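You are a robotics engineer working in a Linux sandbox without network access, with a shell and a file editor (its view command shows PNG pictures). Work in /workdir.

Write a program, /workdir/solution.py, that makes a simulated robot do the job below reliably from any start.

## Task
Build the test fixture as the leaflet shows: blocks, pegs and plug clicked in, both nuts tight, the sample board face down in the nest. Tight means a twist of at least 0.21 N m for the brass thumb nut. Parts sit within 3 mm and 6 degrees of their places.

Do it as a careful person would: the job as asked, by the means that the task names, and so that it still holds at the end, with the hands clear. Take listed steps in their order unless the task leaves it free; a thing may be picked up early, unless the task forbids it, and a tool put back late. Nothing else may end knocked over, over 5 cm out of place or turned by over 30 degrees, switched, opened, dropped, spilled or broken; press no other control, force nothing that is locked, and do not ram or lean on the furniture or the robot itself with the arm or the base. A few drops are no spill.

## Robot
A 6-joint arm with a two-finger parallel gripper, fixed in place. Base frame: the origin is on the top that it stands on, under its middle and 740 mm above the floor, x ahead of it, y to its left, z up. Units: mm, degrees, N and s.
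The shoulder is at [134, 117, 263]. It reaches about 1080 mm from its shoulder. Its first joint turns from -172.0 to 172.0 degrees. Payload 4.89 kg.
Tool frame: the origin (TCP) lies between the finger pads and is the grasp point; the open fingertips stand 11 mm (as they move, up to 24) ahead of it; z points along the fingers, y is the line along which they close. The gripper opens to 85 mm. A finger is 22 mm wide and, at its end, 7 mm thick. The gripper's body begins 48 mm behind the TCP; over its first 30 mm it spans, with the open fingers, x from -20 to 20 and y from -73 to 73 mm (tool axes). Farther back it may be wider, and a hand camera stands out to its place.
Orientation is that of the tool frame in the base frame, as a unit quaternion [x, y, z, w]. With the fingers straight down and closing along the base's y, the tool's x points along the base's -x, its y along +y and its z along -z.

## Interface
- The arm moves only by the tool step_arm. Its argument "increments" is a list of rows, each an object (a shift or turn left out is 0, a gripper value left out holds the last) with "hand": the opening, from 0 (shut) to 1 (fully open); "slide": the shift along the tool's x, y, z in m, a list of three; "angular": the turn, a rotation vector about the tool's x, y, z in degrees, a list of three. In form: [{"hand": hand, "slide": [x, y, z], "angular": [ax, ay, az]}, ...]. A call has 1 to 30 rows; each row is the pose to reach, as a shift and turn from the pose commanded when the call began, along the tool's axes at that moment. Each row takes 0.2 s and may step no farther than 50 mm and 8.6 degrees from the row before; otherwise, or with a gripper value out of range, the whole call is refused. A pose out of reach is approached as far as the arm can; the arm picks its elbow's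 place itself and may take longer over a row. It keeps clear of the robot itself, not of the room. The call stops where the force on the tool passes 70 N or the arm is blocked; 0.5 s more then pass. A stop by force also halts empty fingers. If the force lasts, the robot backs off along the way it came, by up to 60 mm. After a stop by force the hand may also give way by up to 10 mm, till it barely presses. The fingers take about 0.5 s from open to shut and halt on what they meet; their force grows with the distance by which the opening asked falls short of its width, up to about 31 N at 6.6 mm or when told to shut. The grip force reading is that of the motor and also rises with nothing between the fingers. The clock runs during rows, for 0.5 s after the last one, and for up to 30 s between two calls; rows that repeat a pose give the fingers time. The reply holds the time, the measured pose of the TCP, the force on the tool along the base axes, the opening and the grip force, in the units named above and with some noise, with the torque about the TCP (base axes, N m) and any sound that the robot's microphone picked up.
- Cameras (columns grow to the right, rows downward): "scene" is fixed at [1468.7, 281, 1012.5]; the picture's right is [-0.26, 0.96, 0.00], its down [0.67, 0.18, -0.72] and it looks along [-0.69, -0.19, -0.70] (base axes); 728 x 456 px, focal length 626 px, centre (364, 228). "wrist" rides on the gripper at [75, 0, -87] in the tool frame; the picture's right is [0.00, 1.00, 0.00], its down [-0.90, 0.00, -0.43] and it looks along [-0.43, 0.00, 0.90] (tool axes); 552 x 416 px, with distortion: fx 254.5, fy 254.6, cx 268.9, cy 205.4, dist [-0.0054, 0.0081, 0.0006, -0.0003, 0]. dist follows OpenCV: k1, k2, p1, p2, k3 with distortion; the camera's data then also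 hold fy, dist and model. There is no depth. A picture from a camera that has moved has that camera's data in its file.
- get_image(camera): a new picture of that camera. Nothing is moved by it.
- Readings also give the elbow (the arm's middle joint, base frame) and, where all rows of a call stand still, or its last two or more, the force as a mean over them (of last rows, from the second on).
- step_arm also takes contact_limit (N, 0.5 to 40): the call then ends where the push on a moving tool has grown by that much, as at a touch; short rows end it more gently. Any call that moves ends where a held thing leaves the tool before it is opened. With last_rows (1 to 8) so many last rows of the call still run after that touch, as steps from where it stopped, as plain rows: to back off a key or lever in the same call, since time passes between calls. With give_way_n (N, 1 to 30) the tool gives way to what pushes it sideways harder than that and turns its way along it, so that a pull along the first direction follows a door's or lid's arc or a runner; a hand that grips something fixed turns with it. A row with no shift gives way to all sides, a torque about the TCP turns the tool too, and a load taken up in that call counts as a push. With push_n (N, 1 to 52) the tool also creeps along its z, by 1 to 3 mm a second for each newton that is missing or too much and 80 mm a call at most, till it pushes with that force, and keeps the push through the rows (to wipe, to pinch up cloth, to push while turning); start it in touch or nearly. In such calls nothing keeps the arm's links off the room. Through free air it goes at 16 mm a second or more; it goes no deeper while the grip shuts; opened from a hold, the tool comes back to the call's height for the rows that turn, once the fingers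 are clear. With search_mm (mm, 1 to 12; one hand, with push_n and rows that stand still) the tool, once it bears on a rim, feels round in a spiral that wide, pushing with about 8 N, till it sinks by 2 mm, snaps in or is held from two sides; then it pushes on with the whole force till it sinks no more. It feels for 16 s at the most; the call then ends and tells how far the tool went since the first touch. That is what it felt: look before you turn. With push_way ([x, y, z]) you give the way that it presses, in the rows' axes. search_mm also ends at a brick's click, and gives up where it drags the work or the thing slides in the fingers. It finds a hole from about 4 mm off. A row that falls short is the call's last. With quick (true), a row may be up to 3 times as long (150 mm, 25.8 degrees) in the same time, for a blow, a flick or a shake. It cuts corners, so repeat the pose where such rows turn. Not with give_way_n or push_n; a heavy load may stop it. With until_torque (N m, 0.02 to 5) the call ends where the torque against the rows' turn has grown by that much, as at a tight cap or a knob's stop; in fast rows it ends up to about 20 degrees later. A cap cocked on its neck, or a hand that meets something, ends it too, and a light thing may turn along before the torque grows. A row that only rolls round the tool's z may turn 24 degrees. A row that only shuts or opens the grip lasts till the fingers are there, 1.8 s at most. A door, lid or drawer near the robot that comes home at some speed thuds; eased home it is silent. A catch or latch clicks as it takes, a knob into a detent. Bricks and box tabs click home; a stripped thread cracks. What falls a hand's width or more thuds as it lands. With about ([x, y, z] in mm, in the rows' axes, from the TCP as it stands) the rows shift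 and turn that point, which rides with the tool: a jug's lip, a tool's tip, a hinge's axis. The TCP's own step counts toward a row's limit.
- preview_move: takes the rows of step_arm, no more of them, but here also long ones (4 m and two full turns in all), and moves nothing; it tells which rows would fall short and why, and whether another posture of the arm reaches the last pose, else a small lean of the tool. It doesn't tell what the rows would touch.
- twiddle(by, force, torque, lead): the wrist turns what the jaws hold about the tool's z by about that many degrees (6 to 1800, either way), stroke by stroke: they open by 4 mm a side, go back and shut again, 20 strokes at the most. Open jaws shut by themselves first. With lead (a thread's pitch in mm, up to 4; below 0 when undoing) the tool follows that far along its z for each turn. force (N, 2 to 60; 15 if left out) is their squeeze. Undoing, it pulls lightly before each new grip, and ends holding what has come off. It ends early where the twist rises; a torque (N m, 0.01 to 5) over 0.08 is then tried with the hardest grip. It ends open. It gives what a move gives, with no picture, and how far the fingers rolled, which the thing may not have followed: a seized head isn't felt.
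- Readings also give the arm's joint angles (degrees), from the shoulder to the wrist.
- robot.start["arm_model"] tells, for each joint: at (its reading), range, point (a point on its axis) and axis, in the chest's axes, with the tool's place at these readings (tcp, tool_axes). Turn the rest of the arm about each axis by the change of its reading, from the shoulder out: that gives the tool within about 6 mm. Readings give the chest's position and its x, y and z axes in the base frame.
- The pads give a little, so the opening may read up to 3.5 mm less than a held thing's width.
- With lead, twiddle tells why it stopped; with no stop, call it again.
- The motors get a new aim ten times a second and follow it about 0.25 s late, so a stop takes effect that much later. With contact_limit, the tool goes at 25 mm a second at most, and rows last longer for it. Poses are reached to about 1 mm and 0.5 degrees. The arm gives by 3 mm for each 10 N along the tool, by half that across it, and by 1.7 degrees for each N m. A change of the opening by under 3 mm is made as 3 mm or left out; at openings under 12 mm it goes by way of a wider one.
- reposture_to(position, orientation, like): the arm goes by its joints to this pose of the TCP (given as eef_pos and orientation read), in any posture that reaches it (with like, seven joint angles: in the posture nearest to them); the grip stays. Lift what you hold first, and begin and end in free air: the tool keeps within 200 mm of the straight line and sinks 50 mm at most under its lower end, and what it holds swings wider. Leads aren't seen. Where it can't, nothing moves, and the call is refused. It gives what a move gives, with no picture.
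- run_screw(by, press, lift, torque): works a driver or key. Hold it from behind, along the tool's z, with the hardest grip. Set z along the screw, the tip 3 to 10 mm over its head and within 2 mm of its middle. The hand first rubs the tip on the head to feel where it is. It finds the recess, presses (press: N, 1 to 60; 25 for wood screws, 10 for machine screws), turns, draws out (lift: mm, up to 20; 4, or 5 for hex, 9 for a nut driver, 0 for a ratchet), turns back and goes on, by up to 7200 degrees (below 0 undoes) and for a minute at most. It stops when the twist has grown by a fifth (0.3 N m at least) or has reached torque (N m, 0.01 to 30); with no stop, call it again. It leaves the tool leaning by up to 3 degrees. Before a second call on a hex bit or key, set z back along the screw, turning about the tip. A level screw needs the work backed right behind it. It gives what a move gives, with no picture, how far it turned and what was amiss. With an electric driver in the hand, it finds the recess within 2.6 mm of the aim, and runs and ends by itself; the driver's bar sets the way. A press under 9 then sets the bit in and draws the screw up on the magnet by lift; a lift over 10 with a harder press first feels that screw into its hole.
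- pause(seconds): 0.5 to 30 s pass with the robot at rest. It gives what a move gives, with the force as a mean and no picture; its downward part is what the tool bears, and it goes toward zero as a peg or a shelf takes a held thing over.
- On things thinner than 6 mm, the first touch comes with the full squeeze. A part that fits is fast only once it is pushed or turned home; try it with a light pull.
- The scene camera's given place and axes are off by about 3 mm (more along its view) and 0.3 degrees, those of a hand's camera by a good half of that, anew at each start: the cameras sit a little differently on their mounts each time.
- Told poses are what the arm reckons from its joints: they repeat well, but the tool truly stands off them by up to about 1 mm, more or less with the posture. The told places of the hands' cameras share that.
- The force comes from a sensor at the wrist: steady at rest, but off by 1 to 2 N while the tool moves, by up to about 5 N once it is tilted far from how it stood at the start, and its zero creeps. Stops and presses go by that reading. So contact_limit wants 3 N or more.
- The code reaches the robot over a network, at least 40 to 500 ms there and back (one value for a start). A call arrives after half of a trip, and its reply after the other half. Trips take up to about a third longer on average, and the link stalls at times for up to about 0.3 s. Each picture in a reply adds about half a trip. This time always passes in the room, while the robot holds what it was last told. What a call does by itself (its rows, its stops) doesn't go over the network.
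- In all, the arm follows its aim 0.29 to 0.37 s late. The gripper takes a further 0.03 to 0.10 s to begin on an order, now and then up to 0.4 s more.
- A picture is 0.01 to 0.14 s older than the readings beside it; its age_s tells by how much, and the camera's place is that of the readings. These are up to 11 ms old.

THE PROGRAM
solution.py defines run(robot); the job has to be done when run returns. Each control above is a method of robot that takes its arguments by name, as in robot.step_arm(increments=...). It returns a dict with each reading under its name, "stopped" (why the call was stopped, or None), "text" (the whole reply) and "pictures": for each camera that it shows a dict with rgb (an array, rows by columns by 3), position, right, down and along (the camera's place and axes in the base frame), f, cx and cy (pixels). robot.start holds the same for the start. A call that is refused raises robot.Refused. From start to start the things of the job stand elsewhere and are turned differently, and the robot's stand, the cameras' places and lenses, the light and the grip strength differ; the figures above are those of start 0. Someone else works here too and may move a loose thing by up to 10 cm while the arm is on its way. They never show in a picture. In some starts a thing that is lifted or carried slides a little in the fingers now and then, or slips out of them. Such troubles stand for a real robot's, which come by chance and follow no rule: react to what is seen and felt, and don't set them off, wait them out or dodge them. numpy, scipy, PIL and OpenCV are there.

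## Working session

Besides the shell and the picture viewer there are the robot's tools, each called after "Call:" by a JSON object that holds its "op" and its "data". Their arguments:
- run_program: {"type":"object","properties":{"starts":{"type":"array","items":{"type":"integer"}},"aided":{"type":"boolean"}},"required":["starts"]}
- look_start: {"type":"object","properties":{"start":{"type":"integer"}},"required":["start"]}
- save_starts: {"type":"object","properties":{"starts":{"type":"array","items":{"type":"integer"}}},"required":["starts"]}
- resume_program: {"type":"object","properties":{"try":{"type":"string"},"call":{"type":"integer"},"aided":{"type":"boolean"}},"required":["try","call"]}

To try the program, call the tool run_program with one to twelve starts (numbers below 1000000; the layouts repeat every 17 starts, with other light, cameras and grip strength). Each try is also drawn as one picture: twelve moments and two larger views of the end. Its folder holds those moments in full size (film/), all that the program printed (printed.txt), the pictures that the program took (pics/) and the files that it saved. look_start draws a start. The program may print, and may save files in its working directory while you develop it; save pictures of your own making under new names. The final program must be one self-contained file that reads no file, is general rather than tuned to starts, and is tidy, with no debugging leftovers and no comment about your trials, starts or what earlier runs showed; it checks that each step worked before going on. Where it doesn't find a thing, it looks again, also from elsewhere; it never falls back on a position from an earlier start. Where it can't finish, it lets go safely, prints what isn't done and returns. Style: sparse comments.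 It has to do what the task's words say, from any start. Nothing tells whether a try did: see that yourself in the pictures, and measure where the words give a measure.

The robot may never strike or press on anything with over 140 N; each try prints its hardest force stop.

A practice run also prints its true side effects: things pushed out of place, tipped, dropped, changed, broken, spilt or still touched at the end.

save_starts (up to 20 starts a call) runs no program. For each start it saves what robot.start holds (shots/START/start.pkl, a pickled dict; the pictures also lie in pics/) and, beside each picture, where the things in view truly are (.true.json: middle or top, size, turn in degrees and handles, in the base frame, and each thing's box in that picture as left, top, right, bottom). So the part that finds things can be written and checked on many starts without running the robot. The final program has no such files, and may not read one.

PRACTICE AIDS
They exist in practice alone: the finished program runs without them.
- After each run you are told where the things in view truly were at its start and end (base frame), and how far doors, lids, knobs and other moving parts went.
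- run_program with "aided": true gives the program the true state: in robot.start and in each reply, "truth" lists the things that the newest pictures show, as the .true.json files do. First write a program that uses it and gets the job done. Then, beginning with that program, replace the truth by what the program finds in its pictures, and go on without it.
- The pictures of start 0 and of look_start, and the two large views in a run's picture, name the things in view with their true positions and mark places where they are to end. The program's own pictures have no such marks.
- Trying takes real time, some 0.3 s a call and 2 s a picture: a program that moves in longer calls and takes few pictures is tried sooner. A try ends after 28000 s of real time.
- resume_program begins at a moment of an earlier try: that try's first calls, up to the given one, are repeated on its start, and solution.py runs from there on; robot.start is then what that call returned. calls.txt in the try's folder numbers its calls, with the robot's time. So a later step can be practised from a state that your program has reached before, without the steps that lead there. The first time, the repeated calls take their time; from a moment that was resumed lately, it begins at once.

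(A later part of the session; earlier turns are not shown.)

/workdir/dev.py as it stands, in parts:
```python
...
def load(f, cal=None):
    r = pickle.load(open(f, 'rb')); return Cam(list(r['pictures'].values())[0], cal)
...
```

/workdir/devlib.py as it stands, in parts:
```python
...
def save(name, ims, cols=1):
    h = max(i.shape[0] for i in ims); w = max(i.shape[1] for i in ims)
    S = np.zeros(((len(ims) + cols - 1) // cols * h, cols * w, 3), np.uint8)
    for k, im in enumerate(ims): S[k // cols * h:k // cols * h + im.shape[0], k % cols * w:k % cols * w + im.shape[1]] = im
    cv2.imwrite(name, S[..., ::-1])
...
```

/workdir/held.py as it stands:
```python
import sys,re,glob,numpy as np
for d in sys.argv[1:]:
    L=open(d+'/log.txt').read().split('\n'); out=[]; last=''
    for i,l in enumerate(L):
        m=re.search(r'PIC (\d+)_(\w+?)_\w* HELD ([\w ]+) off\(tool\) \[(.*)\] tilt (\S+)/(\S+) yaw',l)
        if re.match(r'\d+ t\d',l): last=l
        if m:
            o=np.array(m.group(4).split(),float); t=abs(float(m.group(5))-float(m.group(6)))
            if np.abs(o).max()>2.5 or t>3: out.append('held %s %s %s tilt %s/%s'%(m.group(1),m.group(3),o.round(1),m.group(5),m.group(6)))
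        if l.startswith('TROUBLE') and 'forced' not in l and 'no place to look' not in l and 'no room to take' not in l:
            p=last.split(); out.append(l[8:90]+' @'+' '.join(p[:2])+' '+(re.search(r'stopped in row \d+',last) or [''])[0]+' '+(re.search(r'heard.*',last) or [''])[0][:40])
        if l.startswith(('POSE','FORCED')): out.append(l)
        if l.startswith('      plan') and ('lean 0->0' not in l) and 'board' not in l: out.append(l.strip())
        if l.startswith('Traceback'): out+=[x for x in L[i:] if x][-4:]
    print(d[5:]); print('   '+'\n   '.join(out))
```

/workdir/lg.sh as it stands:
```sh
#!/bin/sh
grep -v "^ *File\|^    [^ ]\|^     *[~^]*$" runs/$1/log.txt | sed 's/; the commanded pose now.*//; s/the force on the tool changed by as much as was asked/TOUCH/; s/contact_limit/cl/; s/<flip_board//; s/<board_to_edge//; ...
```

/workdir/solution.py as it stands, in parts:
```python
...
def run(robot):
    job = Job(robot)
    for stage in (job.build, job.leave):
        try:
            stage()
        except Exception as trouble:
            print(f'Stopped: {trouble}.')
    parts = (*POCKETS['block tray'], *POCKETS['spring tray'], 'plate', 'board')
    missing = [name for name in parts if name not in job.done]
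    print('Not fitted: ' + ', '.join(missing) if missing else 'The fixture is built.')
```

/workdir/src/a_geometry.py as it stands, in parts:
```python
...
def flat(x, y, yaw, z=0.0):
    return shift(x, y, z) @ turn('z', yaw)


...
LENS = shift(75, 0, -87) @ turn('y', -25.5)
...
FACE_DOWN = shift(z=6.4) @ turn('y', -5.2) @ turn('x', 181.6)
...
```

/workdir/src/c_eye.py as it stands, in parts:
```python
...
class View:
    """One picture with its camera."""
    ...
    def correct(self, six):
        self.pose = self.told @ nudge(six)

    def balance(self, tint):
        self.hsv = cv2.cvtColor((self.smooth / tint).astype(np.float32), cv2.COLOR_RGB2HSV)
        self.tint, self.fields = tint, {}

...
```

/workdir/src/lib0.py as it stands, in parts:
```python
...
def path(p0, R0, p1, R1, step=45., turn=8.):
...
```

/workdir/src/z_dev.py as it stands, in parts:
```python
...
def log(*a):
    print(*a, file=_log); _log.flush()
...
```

Call:
{"op": "run_program", "data": {"starts": [212,213,214,215,216,217,218,219,220,221,222,223], "aided": false}}

```text
start 212: the program ran to its end; ended at 712 s after 230 calls; force stops 0; side effects: none; picture: runs/037_start212/film.png
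truly, at the start (base frame, mm): nest plate middle [259.0, -206.0, 16.0], turned 99.0 degrees; green spring middle [425.0, -308.0, 19.0], turned 94.0 degrees; green spring middle [423.0, -268.0, 19.0], turned 94.0 degrees; green spring middle [420.0, -229.0, 19.0], turned 94.0 degrees; green spring middle [417.0, -189.0, 19.0], turned 94.0 degrees; sample board middle [157.0, -648.0, 19.0], turned -7.0 degrees; red probe block middle [367.0, -779.0, 23.0], turned 90.0 degrees; yellow probe block middle [367.0, -703.0, 23.0], turned 90.0 degrees; blue probe block middle [367.0, -855.0, 23.0], turned 90.0 degrees; coil coupler middle [367.0, -817.0, 19.0], turned 90.0 degrees; brass thumb nut middle [463.0, -138.0, 21.0], turned 94.0 degrees; brass thumb nut middle [414.0, -142.0, 21.0], turned 94.0 degrees; white guide peg middle [475.0, -305.0, 18.0], turned 94.0 degrees; white guide peg middle [473.0, -265.0, 18.0], turned 94.0 degrees; white guide peg middle [470.0, -225.0, 18.0], turned 94.0 degrees; white guide peg middle [467.0, -185.0, 18.0], turned 94.0 degrees
truly, at the end (base frame, mm): nest plate middle [249.0, -290.0, 39.0], turned 96.0 degrees; green spring middle [370.0, -560.0, 45.0], turned 91.0 degrees; green spring middle [270.0, -560.0, 45.0], turned 97.0 degrees; green spring middle [370.0, -400.0, 45.0], turned 94.0 degrees; green spring middle [270.0, -400.0, 45.0], turned 95.0 degrees; sample board middle [464.0, -459.0, 5.0], turned -31.0 degrees; red probe block middle [320.0, -509.0, 43.0], turned 90.0 degrees; yellow probe block middle [320.0, -492.0, 43.0], turned 90.0 degrees; blue probe block middle [320.0, -475.0, 43.0], turned 90.0 degrees; coil coupler middle [328.0, -452.0, 39.0], turned 90.0 degrees; brass thumb nut middle [463.0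, -138.0, 21.0], turned 94.0 degrees; brass thumb nut middle [414.0, -142.0, 21.0], turned 94.0 degrees; white guide peg middle [475.0, -305.0, 18.0], turned 94.0 degrees; white guide peg middle [473.0, -265.0, 18.0], turned 94.0 degrees; white guide peg middle [470.0, -225.0, 18.0], turned 94.0 degrees; white guide peg middle [467.0, -185.0, 18.0], turned 94.0 degrees
Stopped: the plate cannot be found.
Not fitted: plug, peg 1, peg 2, peg 3, peg 4, nut 1, nut 2, plate, board

start 213: the program ran to its end; ended at 1117 s after 435 calls; force stops 0; side effects: none; picture: runs/037_start213/film.png
truly, at the start (base frame, mm): nest plate middle [622.0, 386.0, 16.0], turned 30.0 degrees; green spring middle [673.0, 225.0, 19.0], turned 40.0 degrees; green spring middle [703.0, 251.0, 19.0], turned 40.0 degrees; green spring middle [734.0, 276.0, 19.0], turned 40.0 degrees; green spring middle [765.0, 302.0, 19.0], turned 40.0 degrees; sample board middle [274.0, -43.0, 19.0], turned -21.0 degrees; red probe block middle [300.0, -223.0, 23.0], turned 66.0 degrees; yellow probe block middle [331.0, -154.0, 23.0], turned 66.0 degrees; blue probe block middle [269.0, -293.0, 23.0], turned 66.0 degrees; coil coupler middle [285.0, -258.0, 19.0], turned 66.0 degrees; brass thumb nut middle [833.0, 293.0, 21.0], turned 40.0 degrees; brass thumb nut middle [801.0, 332.0, 21.0], turned 40.0 degrees; white guide peg middle [705.0, 187.0, 18.0], turned 40.0 degrees; white guide peg middle [735.0, 212.0, 18.0], turned 40.0 degrees; white guide peg middle [766.0, 238.0, 18.0], turned 40.0 degrees; white guide peg middle [797.0, 263.0, 18.0], turned 40.0 degrees
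truly, at the end (base frame, mm): nest plate middle [453.0, 70.0, 72.0], turned 45.0 degrees; green spring middle [361.0, 49.0, 45.0], turned 46.0 degrees; green spring middle [545.0, 91.0, 45.0], turned 45.0 degrees; green spring middle [474.0, 162.0, 45.0], turned 45.0 degrees; sample board middle [453.0, 70.0, 71.0], turned 135.0 degrees; brass thumb nut middle [431.0, -21.0, 73.0], turned 20.0 degrees; brass thumb nut middle [474.0, 163.0, 73.0], turned 20.0 degrees; white guide peg middle [406.0, 74.0, 71.0], turned -45.0 degrees; white guide peg middle [457.0, 24.0, 71.0], turned -135.0 degrees; white guide peg middle [461.0, 105.0, 71.0], turned 45.0 degrees; white guide peg middle [499.0, 66.0, 71.0], turned 46.0 degrees; coding plug middle [540.0, 158.0, 47.0], turned 45.0 degrees; leaflet middle [279.0, 238.0, 133.0], turned 55.0 degrees
The fixture is built.

start 214: the program ran to its end; ended at 1039 s after 417 calls; force stops 0; side effects: none; picture: runs/037_start214/film.png
truly, at the start (base frame, mm): nest plate middle [625.0, 326.0, 16.0], turned 36.0 degrees; green spring middle [731.0, 171.0, 19.0], turned 46.0 degrees; green spring middle [759.0, 199.0, 19.0], turned 46.0 degrees; green spring middle [787.0, 228.0, 19.0], turned 46.0 degrees; green spring middle [815.0, 257.0, 19.0], turned 46.0 degrees; sample board middle [208.0, -147.0, 19.0], turned -58.0 degrees; red probe block middle [337.0, -210.0, 23.0], turned 63.0 degrees; yellow probe block middle [372.0, -142.0, 23.0], turned 63.0 degrees; blue probe block middle [302.0, -277.0, 23.0], turned 63.0 degrees; coil coupler middle [320.0, -243.0, 19.0], turned 63.0 degrees; brass thumb nut middle [883.0, 255.0, 21.0], turned 46.0 degrees; brass thumb nut middle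 [847.0, 290.0, 21.0], turned 46.0 degrees; white guide peg middle [767.0, 136.0, 18.0], turned 46.0 degrees; white guide peg middle [795.0, 164.0, 18.0], turned 46.0 degrees; white guide peg middle [822.0, 193.0, 18.0], turned 46.0 degrees; white guide peg middle [850.0, 222.0, 18.0], turned 46.0 degrees
truly, at the end (base frame, mm): nest plate middle [452.0, 70.0, 72.0], turned 45.0 degrees; green spring middle [361.0, 49.0, 45.0], turned 45.0 degrees; green spring middle [545.0, 92.0, 45.0], turned 45.0 degrees; green spring middle [474.0, 163.0, 45.0], turned 44.0 degrees; sample board middle [452.0, 70.0, 71.0], turned 136.0 degrees; brass thumb nut middle [431.0, -21.0, 73.0], turned -91.0 degrees; brass thumb nut middle [474.0, 163.0, 73.0], turned 20.0 degrees; white guide peg middle [406.0, 74.0, 71.0], turned 45.0 degrees; white guide peg middle [456.0, 23.0, 71.0], turned -135.0 degrees; white guide peg middle [460.0, 105.0, 71.0], turned 45.0 degrees; white guide peg middle [499.0, 66.0, 71.0], turned 135.0 degrees; coding plug middle [540.0, 158.0, 47.0], turned 45.0 degrees; leaflet middle [313.0, 331.0, 133.0], turned 44.0 degrees
The fixture is built.

start 215: the program ran to its end; ended at 1080 s after 409 calls; force stops 0; side effects: none; picture: runs/037_start215/film.png
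truly, at the start (base frame, mm): nest plate middle [306.0, -174.0, 16.0], turned 97.0 degrees; green spring middle [436.0, -335.0, 19.0], turned 92.0 degrees; green spring middle [435.0, -295.0, 19.0], turned 92.0 degrees; green spring middle [433.0, -255.0, 19.0], turned 92.0 degrees; green spring middle [432.0, -215.0, 19.0], turned 92.0 degrees; sample board middle [240.0, -713.0, 19.0], turned 10.0 degrees; red probe block middle [367.0, -775.0, 23.0], turned 99.0 degrees; yellow probe block middle [355.0, -700.0, 23.0], turned 99.0 degrees; blue probe block middle [379.0, -850.0, 23.0], turned 99.0 degrees; coil coupler middle [373.0, -812.0, 19.0], turned 99.0 degrees; brass thumb nut middle [481.0, -166.0, 21.0], turned 92.0 degrees; brass thumb nut middle [431.0, -168.0, 21.0], turned 92.0 degrees; white guide peg middle [486.0, -333.0, 18.0], turned 92.0 degrees; white guide peg middle [485.0, -293.0, 18.0], turned 92.0 degrees; white guide peg middle [483.0, -253.0, 18.0], turned 92.0 degrees; white guide peg middle [482.0, -213.0, 18.0], turned 92.0 degrees
truly, at the end (base frame, mm): nest plate middle [320.0, -480.0, 72.0], turned 90.0 degrees; sample board middle [320.0, -480.0, 71.0], turned -179.0 degrees; brass thumb nut middle [370.0, -560.0, 73.0], turned 66.0 degrees; brass thumb nut middle [270.0, -400.0, 73.0], turned 64.0 degrees; white guide peg middle [284.0, -510.0, 71.0], turned 90.0 degrees; white guide peg middle [357.0, -510.0, 71.0], turned -90.0 degrees; white guide peg middle [301.0, -450.0, 71.0], turned -179.0 degrees; white guide peg middle [356.0, -450.0, 71.0], turned 0.0 degrees; coding plug middle [320.0, -356.0, 47.0], turned 90.0 degrees; leaflet middle [61.0, -604.0, 133.0], turned 98.0 degrees; sample rest middle [240.0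, -713.0, 7.0], turned 100.0 degrees; spring holder middle [458.0, -249.0, 7.0], turned 92.0 degrees; probe block holder middle [367.0, -775.0, 7.0], turned 99.0 degrees
The fixture is built.

start 216: the program ran to its end; ended at 1006 s after 422 calls; force stops 0; side effects: none; picture: runs/037_start216/film.png
truly, at the start (base frame, mm): nest plate middle [651.0, 398.0, 16.0], turned 50.0 degrees; green spring middle [711.0, 247.0, 19.0], turned 27.0 degrees; green spring middle [746.0, 265.0, 19.0], turned 27.0 degrees; green spring middle [782.0, 283.0, 19.0], turned 27.0 degrees; green spring middle [818.0, 301.0, 19.0], turned 27.0 degrees; sample board middle [271.0, -79.0, 19.0], turned -61.0 degrees; red probe block middle [393.0, -177.0, 23.0], turned 64.0 degrees; yellow probe block middle [427.0, -109.0, 23.0], turned 64.0 degrees; blue probe block middle [359.0, -245.0, 23.0], turned 64.0 degrees; coil coupler middle [376.0, -211.0, 19.0], turned 64.0 degrees; brass thumb nut middle [882.0, 277.0, 21.0], turned 27.0 degrees; brass thumb nut middle [860.0, 322.0, 21.0], turned 27.0 degrees; white guide peg middle [733.0, 202.0, 18.0], turned 27.0 degrees; white guide peg middle [769.0, 220.0, 18.0], turned 27.0 degrees; white guide peg middle [805.0, 238.0, 18.0], turned 27.0 degrees; white guide peg middle [840.0, 256.0, 18.0], turned 27.0 degrees
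truly, at the end (base frame, mm): nest plate middle [452.0, 70.0, 72.0], turned 45.0 degrees; green spring middle [361.0, 49.0, 45.0], turned 36.0 degrees; green spring middle [474.0, 163.0, 45.0], turned 55.0 degrees; sample board middle [452.0, 70.0, 71.0], turned 135.0 degrees; brass thumb nut middle [431.0, -21.0, 73.0], turned 19.0 degrees; brass thumb nut middle [474.0, 163.0, 73.0], turned 20.0 degrees; white guide peg middle [406.0, 74.0, 71.0], turned -45.0 degrees; white guide peg middle [456.0, 24.0, 71.0], turned -135.0 degrees; white guide peg middle [460.0, 105.0, 71.0], turned 45.0 degrees; white guide peg middle [499.0, 66.0, 71.0], turned -45.0 degrees; coding plug middle [540.0, 158.0, 47.0], turned 45.0 degrees; leaflet middle [311.0, 249.0, 133.0], turned 55.0 degrees
The fixture is built.

start 217: the program ran to its end; ended at 939 s after 425 calls; force stops 0; side effects: none; picture: runs/037_start217/film.png
truly, at the start (base frame, mm): nest plate middle [674.0, 328.0, 16.0], turned 30.0 degrees; green spring middle [703.0, 166.0, 19.0], turned 47.0 degrees; green spring middle [730.0, 195.0, 19.0], turned 47.0 degrees; green spring middle [758.0, 224.0, 19.0], turned 47.0 degrees; green spring middle [785.0, 254.0, 19.0], turned 47.0 degrees; sample board middle [323.0, -110.0, 19.0], turned -83.0 degrees; red probe block middle [357.0, -249.0, 23.0], turned 40.0 degrees; yellow probe block middle [416.0, -200.0, 23.0], turned 40.0 degrees; blue probe block middle [299.0, -298.0, 23.0], turned 40.0 degrees; coil coupler middle [328.0, -273.0, 19.0], turned 40.0 degrees; brass thumb nut middle [854.0, 254.0, 21.0], turned 47.0 degrees; brass thumb nut middle [817.0, 288.0, 21.0], turned 47.0 degrees; white guide peg middle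 [740.0, 132.0, 18.0], turned 47.0 degrees; white guide peg middle [767.0, 161.0, 18.0], turned 47.0 degrees; white guide peg middle [794.0, 190.0, 18.0], turned 47.0 degrees; white guide peg middle [822.0, 219.0, 18.0], turned 47.0 degrees
truly, at the end (base frame, mm): nest plate middle [452.0, 70.0, 72.0], turned 45.0 degrees; green spring middle [361.0, 49.0, 45.0], turned 45.0 degrees; green spring middle [473.0, 162.0, 45.0], turned 45.0 degrees; sample board middle [452.0, 71.0, 71.0], turned 135.0 degrees; brass thumb nut middle [431.0, -21.0, 73.0], turned 21.0 degrees; brass thumb nut middle [474.0, 163.0, 73.0], turned -9.0 degrees; white guide peg middle [406.0, 74.0, 71.0], turned -45.0 degrees; white guide peg middle [456.0, 24.0, 71.0], turned -135.0 degrees; white guide peg middle [460.0, 105.0, 71.0], turned 135.0 degrees; white guide peg middle [499.0, 66.0, 71.0], turned -45.0 degrees; coding plug middle [540.0, 159.0, 47.0], turned 45.0 degrees; leaflet middle [313.0, 211.0, 133.0], turned 48.0 degrees
The fixture is built.

start 218: the program ran to its end; ended at 936 s after 359 calls; force stops 0; side effects: none; picture: runs/037_start218/film.png
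truly, at the start (base frame, mm): nest plate middle [632.0, 394.0, 16.0], turned 60.0 degrees; green spring middle [650.0, 205.0, 19.0], turned 25.0 degrees; green spring middle [686.0, 222.0, 19.0], turned 25.0 degrees; green spring middle [723.0, 239.0, 19.0], turned 25.0 degrees; green spring middle [759.0, 256.0, 19.0], turned 25.0 degrees; sample board middle [251.0, -43.0, 19.0], turned -39.0 degrees; red probe block middle [331.0, -139.0, 23.0], turned 38.0 degrees; yellow probe block middle [391.0, -92.0, 23.0], turned 38.0 degrees; blue probe block middle [271.0, -186.0, 23.0], turned 38.0 degrees; coil coupler middle [301.0, -163.0, 19.0], turned 38.0 degrees; brass thumb nut middle [823.0, 231.0, 21.0], turned 25.0 degrees; brass thumb nut middle [801.0, 276.0, 21.0], turned 25.0 degrees; white guide peg middle [671.0, 160.0, 18.0], turned 25.0 degrees; white guide peg middle [707.0, 177.0, 18.0], turned 25.0 degrees; white guide peg middle [744.0, 194.0, 18.0], turned 25.0 degrees; white guide peg middle [780.0, 211.0, 18.0], turned 25.0 degrees
truly, at the end (base frame, mm): nest plate middle [453.0, 70.0, 72.0], turned 45.0 degrees; green spring middle [361.0, 49.0, 45.0], turned 45.0 degrees; green spring middle [474.0, 162.0, 45.0], turned 46.0 degrees; sample board middle [453.0, 70.0, 71.0], turned 135.0 degrees; yellow probe block middle [444.0, 62.0, 43.0], turned 45.0 degrees; brass thumb nut middle [431.0, -21.0, 73.0], turned 21.0 degrees; brass thumb nut middle [474.0, 163.0, 73.0], turned 22.0 degrees; white guide peg middle [406.0, 74.0, 71.0], turned -135.0 degrees; white guide peg middle [457.0, 24.0, 71.0], turned -134.0 degrees; white guide peg middle [461.0, 104.0, 71.0], turned 45.0 degrees; white guide peg middle [499.0, 66.0, 71.0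], turned -45.0 degrees; coding plug middle [540.0, 158.0, 47.0], turned 45.0 degrees; leaflet middle [294.0, 268.0, 133.0], turned 51.0 degrees
The fixture is built.

start 219: the program ran to its end; ended at 1410 s after 501 calls; force stops 0; side effects: none; picture: runs/037_start219/film.png
truly, at the start (base frame, mm): nest plate middle [640.0, 324.0, 16.0], turned 44.0 degrees; green spring middle [636.0, 89.0, 19.0], turned 45.0 degrees; green spring middle [664.0, 118.0, 19.0], turned 45.0 degrees; green spring middle [693.0, 146.0, 19.0], turned 45.0 degrees; green spring middle [721.0, 174.0, 19.0], turned 45.0 degrees; sample board middle [238.0, -26.0, 19.0], turned -78.0 degrees; red probe block middle [320.0, -201.0, 23.0], turned 42.0 degrees; yellow probe block middle [376.0, -149.0, 23.0], turned 42.0 degrees; blue probe block middle [264.0, -252.0, 23.0], turned 42.0 degrees; coil coupler middle [292.0, -226.0, 19.0], turned 42.0 degrees; brass thumb nut middle [790.0, 171.0, 21.0], turned 45.0 degrees; brass thumb nut middle [755.0, 207.0, 21.0], turned 45.0 degrees; white guide peg middle [671.0, 54.0, 18.0], turned 45.0 degrees; white guide peg middle [699.0, 82.0, 18.0], turned 45.0 degrees; white guide peg middle [728.0, 110.0, 18.0], turned 45.0 degrees; white guide peg middle [756.0, 138.0, 18.0], turned 45.0 degrees
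truly, at the end (base frame, mm): nest plate middle [452.0, 70.0, 72.0], turned 45.0 degrees; green spring middle [360.0, 50.0, 45.0], turned 45.0 degrees; green spring middle [544.0, 92.0, 45.0], turned 45.0 degrees; green spring middle [473.0, 163.0, 45.0], turned 45.0 degrees; sample board middle [452.0, 69.0, 71.0], turned 134.0 degrees; yellow probe block middle [444.0, 62.0, 43.0], turned 45.0 degrees; brass thumb nut middle [431.0, -21.0, 73.0], turned 7.0 degrees; brass thumb nut middle [474.0, 163.0, 73.0], turned 19.0 degrees; white guide peg middle [406.0, 74.0, 71.0], turned -45.0 degrees; white guide peg middle [457.0, 23.0, 71.0], turned -134.0 degrees; white guide peg middle [460.0, 105.0, 71.0], turned 136.0 degrees; white guide peg middle [499.0, 66.0, 71.0], turned 135.0 degrees; coding plug middle [540.0, 158.0, 47.0], turned 45.0 degrees; leaflet middle [335.0, 300.0, 133.0], turned 41.0 degrees
The fixture is built.

start 220: the program ran to its end; ended at 927 s after 430 calls; force stops 0; side effects: none; picture: runs/037_start220/film.png
truly, at the start (base frame, mm): nest plate middle [668.0, 325.0, 16.0], turned 61.0 degrees; green spring middle [666.0, 113.0, 19.0], turned 46.0 degrees; green spring middle [694.0, 141.0, 19.0], turned 46.0 degrees; green spring middle [722.0, 170.0, 19.0], turned 46.0 degrees; green spring middle [749.0, 199.0, 19.0], turned 46.0 degrees; sample board middle [278.0, -53.0, 19.0], turned -39.0 degrees; red probe block middle [390.0, -195.0, 23.0], turned 39.0 degrees; yellow probe block middle [449.0, -148.0, 23.0], turned 39.0 degrees; blue probe block middle [331.0, -243.0, 23.0], turned 39.0 degrees; coil coupler middle [360.0, -219.0, 19.0], turned 39.0 degrees; brass thumb nut middle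 [818.0, 199.0, 21.0], turned 46.0 degrees; brass thumb nut middle [782.0, 233.0, 21.0], turned 46.0 degrees; white guide peg middle [703.0, 78.0, 18.0], turned 46.0 degrees; white guide peg middle [730.0, 107.0, 18.0], turned 46.0 degrees; white guide peg middle [758.0, 136.0, 18.0], turned 46.0 degrees; white guide peg middle [785.0, 165.0, 18.0], turned 46.0 degrees
truly, at the end (base frame, mm): nest plate middle [452.0, 70.0, 72.0], turned 45.0 degrees; green spring middle [361.0, 49.0, 45.0], turned 45.0 degrees; green spring middle [545.0, 91.0, 45.0], turned 45.0 degrees; green spring middle [474.0, 162.0, 45.0], turned 45.0 degrees; sample board middle [452.0, 71.0, 71.0], turned 135.0 degrees; brass thumb nut middle [431.0, -21.0, 73.0], turned 21.0 degrees; brass thumb nut middle [474.0, 163.0, 73.0], turned 21.0 degrees; white guide peg middle [406.0, 74.0, 71.0], turned -45.0 degrees; white guide peg middle [456.0, 24.0, 71.0], turned -135.0 degrees; white guide peg middle [460.0, 105.0, 71.0], turned 135.0 degrees; white guide peg middle [499.0, 66.0, 71.0], turned -45.0 degrees; coding plug middle [540.0, 158.0, 47.0], turned 45.0 degrees; leaflet middle [228.0, 306.0, 133.0], turned 33.0 degrees
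The fixture is built.

start 221: the program ran to its end; ended at 942 s after 408 calls; force stops 0; side effects: none; picture: runs/037_start221/film.png
truly, at the start (base frame, mm): nest plate middle [645.0, 337.0, 16.0], turned 25.0 degrees; green spring middle [683.0, 158.0, 19.0], turned 41.0 degrees; green spring middle [713.0, 184.0, 19.0], turned 41.0 degrees; green spring middle [743.0, 210.0, 19.0], turned 41.0 degrees; green spring middle [774.0, 236.0, 19.0], turned 41.0 degrees; sample board middle [284.0, -3.0, 19.0], turned -61.0 degrees; red probe block middle [318.0, -185.0, 23.0], turned 43.0 degrees; yellow probe block middle [374.0, -134.0, 23.0], turned 43.0 degrees; blue probe block middle [262.0, -236.0, 23.0], turned 43.0 degrees; coil coupler middle [290.0, -211.0, 19.0], turned 43.0 degrees; brass thumb nut middle [842.0, 229.0, 21.0], turned 41.0 degrees; brass thumb nut middle [810.0, 267.0, 21.0], turned 41.0 degrees; white guide peg middle [715.0, 120.0, 18.0], turned 41.0 degrees; white guide peg middle [745.0, 146.0, 18.0], turned 41.0 degrees; white guide peg middle [776.0, 172.0, 18.0], turned 41.0 degrees; white guide peg middle [806.0, 198.0, 18.0], turned 41.0 degrees
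truly, at the end (base frame, mm): nest plate middle [453.0, 70.0, 72.0], turned 45.0 degrees; sample board middle [453.0, 70.0, 71.0], turned 135.0 degrees; brass thumb nut middle [431.0, -21.0, 73.0], turned 18.0 degrees; brass thumb nut middle [474.0, 163.0, 73.0], turned 18.0 degrees; white guide peg middle [406.0, 74.0, 71.0], turned -45.0 degrees; white guide peg middle [457.0, 24.0, 71.0], turned -135.0 degrees; white guide peg middle [461.0, 104.0, 71.0], turned 45.0 degrees; white guide peg middle [499.0, 66.0, 71.0], turned 45.0 degrees; coding plug middle [540.0, 158.0, 47.0], turned 45.0 degrees; sample rest middle [284.0, -3.0, 7.0], turned 29.0 degrees; leaflet middle [306.0, 357.0, 133.0], turned 39.0 degrees; probe block holder middle [318.0, -185.0, 7.0], turned 43.0 degrees; spring holder middle [763.0, 194.0, 7.0], turned 41.0 degrees
The fixture is built.

start 222: the program ran to its end; ended at 445 s after 185 calls; force stops 0; side effects: none; picture: runs/037_start222/film.png
truly, at the start (base frame, mm): nest plate middle [286.0, -156.0, 16.0], turned 87.0 degrees; green spring middle [441.0, -330.0, 19.0], turned 92.0 degrees; green spring middle [440.0, -290.0, 19.0], turned 92.0 degrees; green spring middle [439.0, -250.0, 19.0], turned 92.0 degrees; green spring middle [438.0, -210.0, 19.0], turned 92.0 degrees; sample board middle [262.0, -733.0, 19.0], turned 4.0 degrees; red probe block middle [390.0, -760.0, 23.0], turned 113.0 degrees; yellow probe block middle [360.0, -690.0, 23.0], turned 113.0 degrees; blue probe block middle [420.0, -830.0, 23.0], turned 113.0 degrees; coil coupler middle [405.0, -795.0, 19.0], turned 113.0 degrees; brass thumb nut middle [486.0, -161.0, 21.0], turned 92.0 degrees; brass thumb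 nut middle [436.0, -163.0, 21.0], turned 92.0 degrees; white guide peg middle [491.0, -328.0, 18.0], turned 92.0 degrees; white guide peg middle [490.0, -288.0, 18.0], turned 92.0 degrees; white guide peg middle [489.0, -248.0, 18.0], turned 92.0 degrees; white guide peg middle [488.0, -208.0, 18.0], turned 92.0 degrees
truly, at the end (base frame, mm): nest plate middle [320.0, -481.0, 72.0], turned 90.0 degrees; green spring middle [371.0, -560.0, 45.0], turned 99.0 degrees; green spring middle [370.0, -400.0, 45.0], turned 60.0 degrees; sample board middle [465.0, -514.0, 5.0], turned -31.0 degrees; yellow probe block middle [320.0, -492.0, 43.0], turned 91.0 degrees; blue probe block middle [320.0, -475.0, 43.0], turned 91.0 degrees; coil coupler middle [328.0, -452.0, 39.0], turned 90.0 degrees; brass thumb nut middle [370.0, -560.0, 81.0], turned 90.0 degrees; brass thumb nut middle [436.0, -163.0, 21.0], turned 92.0 degrees; white guide peg middle [491.0, -328.0, 18.0], turned 92.0 degrees; white guide peg middle [490.0, -288.0, 18.0], turned 92.0 degrees; white guide peg middle [489.0, -248.0, 18.0], turned 92.0 degrees; white guide peg middle [488.0, -208.0, 18.0], turned 92.0 degrees; coding plug middle [375.0, -725.0, 27.0], turned 113.0 degrees; probe block holder middle [390.0, -760.0, 7.0], turned 113.0 degrees; sample rest middle [262.0, -733.0, 7.0], turned 94.0 degrees
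Stopped: row 1 steps farther than a row can; nothing moved.
Not fitted: plug, peg 1, peg 2, peg 3, peg 4, nut 1, nut 2, board

start 223: the program ran to its end; ended at 1021 s after 381 calls; force stops 0; side effects: none; picture: runs/037_start223/film.png
truly, at the start (base frame, mm): nest plate middle [622.0, 418.0, 16.0], turned 53.0 degrees; green spring middle [710.0, 179.0, 19.0], turned 63.0 degrees; green spring middle [728.0, 215.0, 19.0], turned 63.0 degrees; green spring middle [746.0, 251.0, 19.0], turned 63.0 degrees; green spring middle [764.0, 286.0, 19.0], turned 63.0 degrees; sample board middle [205.0, -106.0, 19.0], turned -22.0 degrees; red probe block middle [302.0, -199.0, 23.0], turned 64.0 degrees; yellow probe block middle [335.0, -131.0, 23.0], turned 64.0 degrees; blue probe block middle [269.0, -268.0, 23.0], turned 64.0 degrees; coil coupler middle [286.0, -234.0, 19.0], turned 64.0 degrees; brass thumb nut middle [830.0, 306.0, 21.0], turned 63.0 degrees; brass thumb nut middle [785.0, 328.0, 21.0], turned 63.0 degrees; white guide peg middle [754.0, 157.0, 18.0], turned 63.0 degrees; white guide peg middle [772.0, 192.0, 18.0], turned 63.0 degrees; white guide peg middle [790.0, 228.0, 18.0], turned 63.0 degrees; white guide peg middle [808.0, 264.0, 18.0], turned 63.0 degrees
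truly, at the end (base frame, mm): nest plate middle [453.0, 71.0, 72.0], turned 45.0 degrees; green spring middle [361.0, 50.0, 45.0], turned 45.0 degrees; green spring middle [474.0, 163.0, 45.0], turned 45.0 degrees; sample board middle [453.0, 71.0, 71.0], turned 135.0 degrees; yellow probe block middle [444.0, 62.0, 43.0], turned 46.0 degrees; brass thumb nut middle [431.0, -21.0, 73.0], turned 17.0 degrees; brass thumb nut middle [474.0, 163.0, 73.0], turned 19.0 degrees; white guide peg middle [407.0, 75.0, 71.0], turned 45.0 degrees; white guide peg middle [457.0, 24.0, 71.0], turned -135.0 degrees; white guide peg middle [461.0, 105.0, 71.0], turned -45.0 degrees; white guide peg middle [500.0, 67.0, 71.0], turned 45.0 degrees; coding plug middle [540.0, 158.0, 47.0], turned 45.0 degrees; leaflet middle [285.0, 308.0, 133.0], turned 62.0 degrees
The fixture is built.
```

View /workdir/runs/037_start212/film.png

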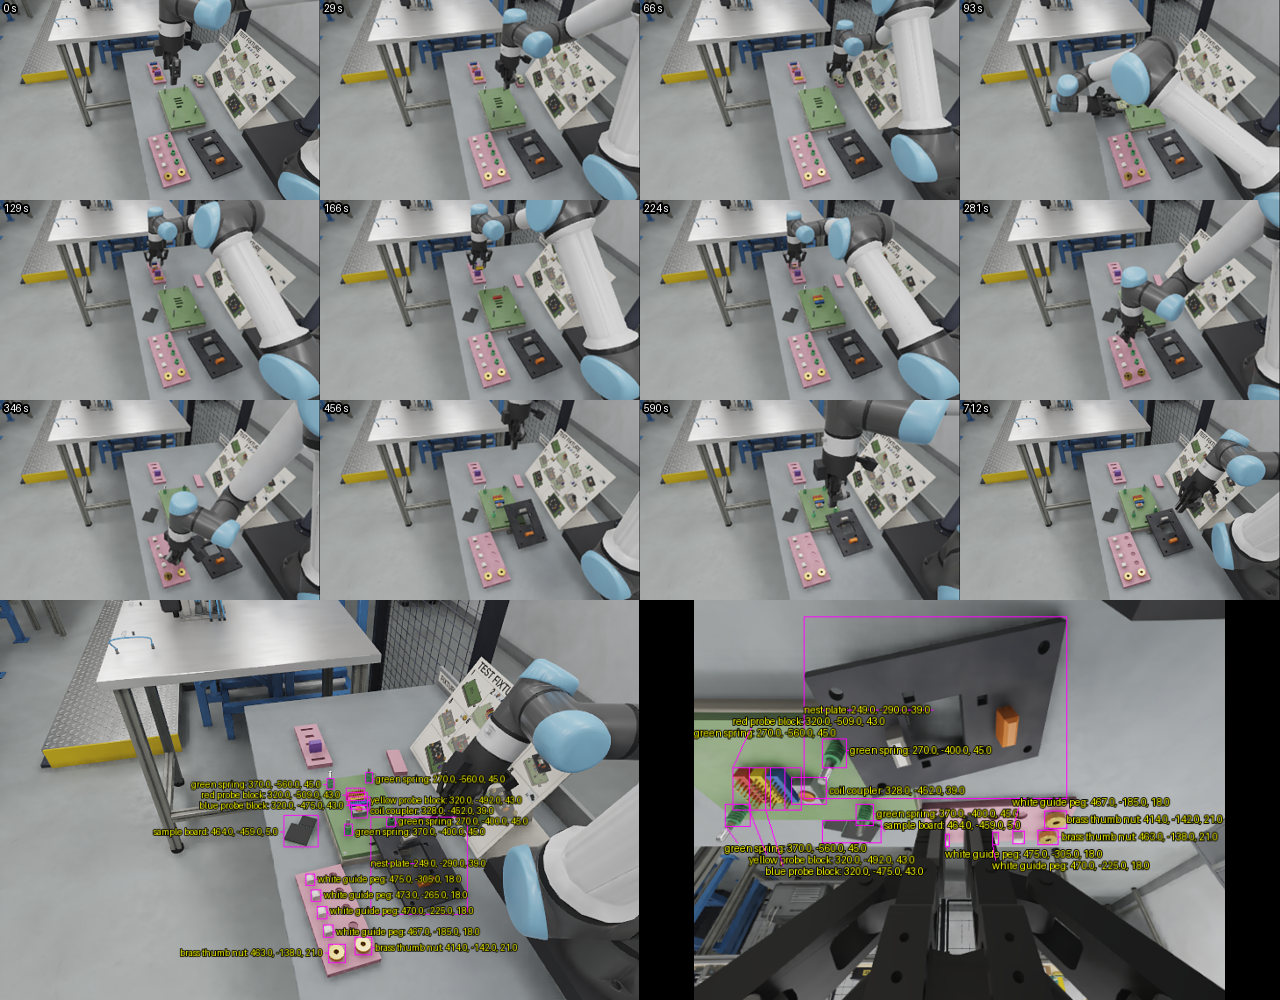

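```bash
cd /workdir && tail -14 runs/037_start222/calls.txt | tr '\n' ';'; echo; cat runs/037_start222/printed.txt; ls runs/037_start212/pics/*.png | sed 's/.*pics.//; s/.png//' | tr '\n' ' '; echo; grep -n image runs/037_start212/calls.txt | cut -d: -f2 | sed 's/ s get_image//' | tr '\n' ';'
```

```text
171 398.7 s step_arm;172 398.8 s get_image;173 400.6 s step_arm;174 402.9 s step_arm;175 405.4 s step_arm;176 408.0 s step_arm;177 412.8 s step_arm;178 414.5 s step_arm;179 432.9 s step_arm;180 435.6 s step_arm;181 440.0 s step_arm;182 441.6 s step_arm;183 443.2 s step_arm;184 445.2 s step_arm;
Stopped: row 1 steps farther than a row can; nothing moved.
Not fitted: plug, peg 1, peg 2, peg 3, peg 4, nut 1, nut 2, board
000_scene 000_wrist 004_wrist 007_wrist 011_wrist 015_wrist 019_wrist 022_wrist 025_wrist 040_wrist 056_wrist 058_wrist 072_wrist 087_wrist 101_wrist 118_wrist 130_wrist 132_wrist 149_wrist 152_wrist 166_wrist 168_wrist 181_wrist 184_wrist 193_wrist 196_wrist 198_wrist 201_wrist 204_wrist 206_wrist 209_wrist 211_wrist 213_wrist 216_wrist 220_wrist 222_wrist 226_wrist 229_wrist 231_wrist 234_wrist 238_wrist 240_wrist 243_wrist 245_wrist 247_wrist 250_wrist 253_wrist 256_wrist 258_wrist 260_wrist 263_wrist 266_wrist 269_wrist 271_wrist 
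3 5.8;5 13.9;8 22.2;11 32.9;14 40.9;16 45.4;18 60.5;29 88.0;41 120.9;43 126.8;54 154.9;66 185.1;77 218.7;91 252.5;102 275.2;104 279.5;119 307.5;121 312.5;134 336.8;136 340.9;148 364.4;150 368.7;158 390.5;161 401.4;163 407.3;165 413.9;168 424.9;170 428.9;172 456.0;174 459.9;176 465.3;179 476.8;182 487.8;184 491.9;187 524.2;190 535.4;192 539.1;195 548.8;198 559.9;200 564.0;202 590.2;204 594.5;206 598.4;209 609.9;212 621.0;214 625.1;216 651.1;218 655.4;220 659.1;223 671.1;226 682.3;228 686.3;
```

```bash
cd /workdir && ./mk.sh && python - <<'E'
s=open('solution.py').read()
s=s.replace("        except Exception as trouble:\n            print(f'Stopped: {trouble}.')","        except Exception as trouble:\n            log(traceback.format_exc()); print(f'Stopped: {trouble}.')")
open('solution.py','w').write(s)
E
cat > mk.sh <<'E'
#!/bin/sh
cd /workdir; cat src/[a-y]_*.py > solution.py
if [ "$1" != final ]; then cat src/z_dev.py >> solution.py; sed -i "s/^            print(f'Stopped: {trouble}.')/            log(traceback.format_exc()); print(f'Stopped: {trouble}.')/" solution.py; fi
python -m pyflakes solution.py 2>/dev/null | grep -v redefinition; python -c "import ast;ast.parse(open('solution.py').read())"
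E
./mk.sh; grep -c "log(traceback" solution.py
```

```text
2
```

Call:
{"op": "run_program", "data": {"starts": [212,222], "aided": true}}

```text
start 212: the program ran to its end; ended at 1070 s after 400 calls; force stops 0; side effects: none; picture: runs/038_start212/film.png
truly, at the start (base frame, mm): nest plate middle [259.0, -206.0, 16.0], turned 99.0 degrees; green spring middle [425.0, -308.0, 19.0], turned 94.0 degrees; green spring middle [423.0, -268.0, 19.0], turned 94.0 degrees; green spring middle [420.0, -229.0, 19.0], turned 94.0 degrees; green spring middle [417.0, -189.0, 19.0], turned 94.0 degrees; sample board middle [157.0, -648.0, 19.0], turned -7.0 degrees; red probe block middle [367.0, -779.0, 23.0], turned 90.0 degrees; yellow probe block middle [367.0, -703.0, 23.0], turned 90.0 degrees; blue probe block middle [367.0, -855.0, 23.0], turned 90.0 degrees; coil coupler middle [367.0, -817.0, 19.0], turned 90.0 degrees; brass thumb nut middle [463.0, -138.0, 21.0], turned 94.0 degrees; brass thumb nut middle [414.0, -142.0, 21.0], turned 94.0 degrees; white guide peg middle [475.0, -305.0, 18.0], turned 94.0 degrees; white guide peg middle [473.0, -265.0, 18.0], turned 94.0 degrees; white guide peg middle [470.0, -225.0, 18.0], turned 94.0 degrees; white guide peg middle [467.0, -185.0, 18.0], turned 94.0 degrees
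truly, at the end (base frame, mm): nest plate middle [320.0, -481.0, 72.0], turned 90.0 degrees; green spring middle [370.0, -400.0, 45.0], turned 80.0 degrees; green spring middle [269.0, -400.0, 45.0], turned 90.0 degrees; sample board middle [321.0, -480.0, 71.0], turned 180.0 degrees; brass thumb nut middle [370.0, -560.0, 73.0], turned 15.0 degrees; brass thumb nut middle [270.0, -400.0, 73.0], turned 63.0 degrees; white guide peg middle [284.0, -511.0, 71.0], turned 0.0 degrees; white guide peg middle [356.0, -511.0, 71.0], turned -90.0 degrees; white guide peg middle [301.0, -451.0, 71.0], turned 0.0 degrees; white guide peg middle [356.0, -451.0, 71.0], turned 0.0 degrees; coding plug middle [320.0, -356.0, 47.0], turned 90.0 degrees; sample rest middle [157.0, -648.0, 7.0], turned 83.0 degrees; leaflet middle [4.0, -494.0, 133.0], turned 88.0 degrees; spring holder middle [444.0, -222.0, 7.0], turned 94.0 degrees; probe block holder middle [367.0, -779.0, 7.0], turned 90.0 degrees
The fixture is built.

start 222: the program ran to its end; ended at 902 s after 357 calls; force stops 0; side effects: none; picture: runs/038_start222/film.png
truly, at the start (base frame, mm): nest plate middle [286.0, -156.0, 16.0], turned 87.0 degrees; green spring middle [441.0, -330.0, 19.0], turned 92.0 degrees; green spring middle [440.0, -290.0, 19.0], turned 92.0 degrees; green spring middle [439.0, -250.0, 19.0], turned 92.0 degrees; green spring middle [438.0, -210.0, 19.0], turned 92.0 degrees; sample board middle [262.0, -733.0, 19.0], turned 4.0 degrees; red probe block middle [390.0, -760.0, 23.0], turned 113.0 degrees; yellow probe block middle [360.0, -690.0, 23.0], turned 113.0 degrees; blue probe block middle [420.0, -830.0, 23.0], turned 113.0 degrees; coil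 coupler middle [405.0, -795.0, 19.0], turned 113.0 degrees; brass thumb nut middle [486.0, -161.0, 21.0], turned 92.0 degrees; brass thumb nut middle [436.0, -163.0, 21.0], turned 92.0 degrees; white guide peg middle [491.0, -328.0, 18.0], turned 92.0 degrees; white guide peg middle [490.0, -288.0, 18.0], turned 92.0 degrees; white guide peg middle [489.0, -248.0, 18.0], turned 92.0 degrees; white guide peg middle [488.0, -208.0, 18.0], turned 92.0 degrees
truly, at the end (base frame, mm): nest plate middle [320.0, -480.0, 72.0], turned 90.0 degrees; green spring middle [371.0, -560.0, 45.0], turned 99.0 degrees; green spring middle [370.0, -400.0, 45.0], turned 97.0 degrees; sample board middle [320.0, -481.0, 71.0], turned -178.0 degrees; brass thumb nut middle [370.0, -560.0, 73.0], turned 7.0 degrees; brass thumb nut middle [270.0, -400.0, 73.0], turned 49.0 degrees; white guide peg middle [284.0, -510.0, 71.0], turned 0.0 degrees; white guide peg middle [356.0, -510.0, 71.0], turned -89.0 degrees; white guide peg middle [301.0, -450.0, 71.0], turned -178.0 degrees; white guide peg middle [356.0, -450.0, 71.0], turned 0.0 degrees; coding plug middle [320.0, -356.0, 47.0], turned 90.0 degrees; leaflet middle [86.0, -538.0, 133.0], turned 97.0 degrees; sample rest middle [262.0, -733.0, 7.0], turned 94.0 degrees; spring holder middle [464.0, -244.0, 7.0], turned 92.0 degrees; probe block holder middle [390.0, -760.0, 7.0], turned 113.0 degrees
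The fixture is built.
```

```bash
cd /workdir && python held.py runs/038_* | cut -c1-200; ./lg.sh 038_start212 210 | grep -A22 "plan plate" | head -30 | cut -c1-200; ./lg.sh 038_start222 220 | grep -A18 "plan nut 1" | head -24
```

```text
038_start212
   Lost ('it left the fingers',) travel<flip_board @36 t102 stopped in row 22 
   POSE board 3 q2.29 [ 485. -439.    5.] tilt 175 err [-0.3 -0.9  0.1] true tilt 174 16s
   Lost ('it left the fingers',) fetch<screw_on @175 t453 stopped in row 9 
   POSE nut 3 q2.33 [ 453. -101.   13.] tilt 50 err [-0.3 -0.7  0.9] true tilt 50 12s
   plan nut 1 528 w28 cost -5.0 lean 31->20 goal tilt 0  0.4s
   POSE nut 3 q3.10 [ 309. -222.    8.] tilt 0 err [-0.7  0.3 -0.5] true tilt 0 11s
   FORCED nothing: turned 2198 twist 0.38
   FORCED nothing: turned 2208 twist 0.45
038_start222
   FORCED nothing: turned 2269 twist 0.41
   FORCED nothing: turned 2216 twist 0.45
      plan plate 10 w14 cost 0.0 lean 0->0 goal tilt 0  0.1s
156 t412 travel<fetch<thread_on 9  [265.5,-256.7,110.4] F [-0.4,-0.4,-0.1] tq [0.05,-0.06,-0.01] o 26.9 g 0.1 
157 PIC 036_fetch_ 
      fit fit_flat<confirm<fetch<thread_on [0.71 0.51 0.01] 0.81
      climb confirm<fetch<thread_on plate q2.70 [-0.2  0.2  0.   0.   0.   0. ]
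158 t416 take<fetch 2  [266.1,-255.0,72.1] F [-0.2,-0.1,0.0] tq [0.02,-0.02,0.01] o 23.7 g 0.0 
159 t418 settle<take<fetch 4 {'cl': 8} [266.1,-255.3,40.0] F [-0.4,0.1,0.0] tq [0.0,-0.05,0.01] o 23.7 g 0.0 
160 t420 grasp<take<fetch<thread_on 3  [266.0,-255.1,40.4] F [-0.8,0.3,-0.5] tq [-0.22,-0.15,-0.01] o 12.8 g 38.6 
161 t423 fetch<thread_on 9  [265.8,-255.6,110.1] F [-0.3,0.3,-3.9] tq [-0.19,-0.07,-0.01] o 12.8 g 38.7 
162 t427 travel<carry<lower<thread_on 15  [319.1,-530.4,151.1] F [-0.4,0.4,-3.8] tq [-0.22,-0.04,0.01] o 12.8 g 38.4 
163 PIC 037_lower_plate HELD plate off(tool) [-0.73 -1.56 -0.4 ] tilt 0/0 yaw 90.0/90
164 t429 lower<thread_on 3 {'cl': 8} [318.6,-530.3,136.2] F [-0.5,-0.3,-3.3] tq [-0.1,-0.06,0.01] o 12.8 g 39.2 
165 t430 settle<lower<thread_on 2  [318.6,-530.3,136.3] F [-0.4,-0.3,-3.2] tq [-0.11,-0.05,0.0] o 12.8 g 38.6 
166 t434 lower<thread_on 11 {'cl': 8} [319.0,-529.6,95.8] F [0.5,0.7,-3.0] tq [0.01,-0.02,-0.07] o 12.8 g 38.3 stopped in row 11: TOUCH
167 t435 so<let_go<lower<thread_on 1  [318.9,-530.2,95.7] F [0.0,0.1,-0.5] tq [0.0,0.0,0.0] o 20.3 g 0.1 
168 t437 back_off<let_go<lower<thread_on 6  [319.0,-530.2,166.0] F [-0.1,0.1,-0.4] tq [-0.01,0.0,-0.01] o 20.3 g 0.0 
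169 PIC 038_lower_ 
      fit fit_flat<confirm<lower<thread_on [-0.12 -0.26  0.04] 0.67
      climb confirm<lower<thread_on plate q2.65 [-0.5  0.1  0.   0.   0.  -0.2]
      plan nut 1 12 w28 cost 0.0 lean 0->0 goal tilt 0  0.1s
170 t443 travel<fetch<screw_on 19  [463.3,-137.9,110.4] F [-0.5,-0.4,-0.4] tq [0.08,-0.07,0.0] o 39.7 g 0.1 
171 PIC 039_fetch_ 
      fit fit_flat<confirm<fetch<screw_on [-0.33 -0.17 -0.03] 0.93
      plan nut 1 12 w28 cost 0.0 lean 0->0 goal tilt 0  0.1s
176 t397 travel<fetch<screw_on 19  [486.7,-161.8,110.2] F [-0.1,-0.5,-0.1] tq [0.08,-0.01,0.02] o 39.6 g 0.0 
177 PIC 034_fetch_ 
      fit fit_flat<confirm<fetch<screw_on [0.28 0.37 0.01] 1.00
      climb confirm<fetch<screw_on nut q3.32 [-0.5 -0.   0.   0.   0.  -1.1]
178 t399 take<fetch 2  [487.2,-162.1,72.4] F [-0.2,-1.0,0.4] tq [0.12,-0.03,0.01] o 36.4 g 0.0 
179 t401 settle<take<fetch 4 {'cl': 8} [487.1,-162.2,40.3] F [0.2,-0.9,0.5] tq [0.12,0.03,0.02] o 36.4 g 0.1 
180 t404 grasp<take<fetch<screw_on 3  [487.2,-162.3,40.3] F [0.2,-0.8,0.7] tq [0.11,0.05,0.01] o 28.1 g 36.0 
181 t406 fetch<screw_on 9  [486.9,-162.0,110.2] F [0.9,-0.5,-1.1] tq [0.05,0.13,-0.01] o 28.1 g 36.2 
182 t411 travel<carry<screw_on 19  [371.0,-560.8,127.9] F [0.1,-0.7,-0.5] tq [0.09,0.02,0.02] o 28.1 g 36.3 
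183 PIC 035_screw_on_nut1 HELD nut 1 off(tool) [ 1.09 -0.11  0.1 ] tilt 0/0 yaw 90.0/90
184 t413 settle<screw_on 3 {'cl': 8} [371.2,-560.5,112.1] F [-0.1,-0.5,0.3] tq [0.07,0.01,0.02] o 28.1 g 36.0 
185 t432 push<screw_on 3 {'push_n': 6,'search_mm': 2} [370.6,-560.0,100.6] F [2.3,-5.2,-1.0] tq [0.08,0.0,0.03] o 28.1 g 35.2 the tool went since the first touch: [-0.2,0.4,-0.2]
186 t434 so<tighten<screw_on 1  [370.6,-560.1,100.9] F [-0.2,-1.0,-0.2] tq [0.13,-0.01,0.0] o 37.6 g 0.0 
187 t439 tighten<screw_on 18  [370.2,-558.3,95.0] F [0.0,-0.7,0.2] tq [0.12,0.01,0.02] o 37.6 g 0.1 
188 t441 grasp<tighten<screw_on 3  [370.2,-558.3,94.9] F [-0.2,-0.5,0.4] tq [0.09,0.0,0.03] o 27.5 g 36.1 
189 t446 tighten<screw_on 21 {'until_torque': 0.15} [369.1,-559.0,93.9] F [-1.1,-2.5,-0.6] tq [-0.11,0.21,0.05] o 27.5 g 36.2 
190 t447 so<tighten<screw_on 1  [369.9,-557.8,93.6] F [0.2,-0.1,0.4] tq [0.0,0.01,0.02] o 37.2 g 0.0 
191 t452 tighten<screw_on 18  [370.2,-558.0,94.6] F [-0.1,-0.4,-0.2] tq [0.05,-0.02,0.01] o 37.2 g 0.0 
```

```bash
cd /workdir && export OMP_NUM_THREADS=1 OPENBLAS_NUM_THREADS=1 && cat > pl.py <<'E'
from devlib import *
import json
R=pickle.load(open('runs/038_start212/036_fetch_.pkl','rb'))
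def lv(n):
    p=json.load(open(f'runs/037_start212/pics/{n}_wrist.json')); p['rgb']=cv2.imread(f'runs/037_start212/pics/{n}_wrist.png')[...,::-1].copy()
    t=View(p).told; v=View(p,t@inv(LENS),0.0); v.correct(R['lens']); v.balance(R['tint']); return v
names=sorted(os.path.basename(f)[:3] for f in glob.glob('runs/037_start212/pics/*wrist.png'))
names=[n for n in names if int(n)>184]
at={k:v for k,v in R['at'].items() if k!='plate'}
at['board']=flat(464,-459,-31)@FACE_DOWN
if __name__=='__main__':
    ims=[cv2.resize(lv(n).rgb,None,fx=.6,fy=.6) for n in names[:12]]
    save('v/a.png',ims,4); print(names)
E
python pl.py
```

```text
['193', '196', '198', '201', '204', '206', '209', '211', '213', '216', '220', '222', '226', '229', '231', '234', '238', '240', '243', '245', '247', '250', '253', '256', '258', '260', '263', '266', '269', '271']
```

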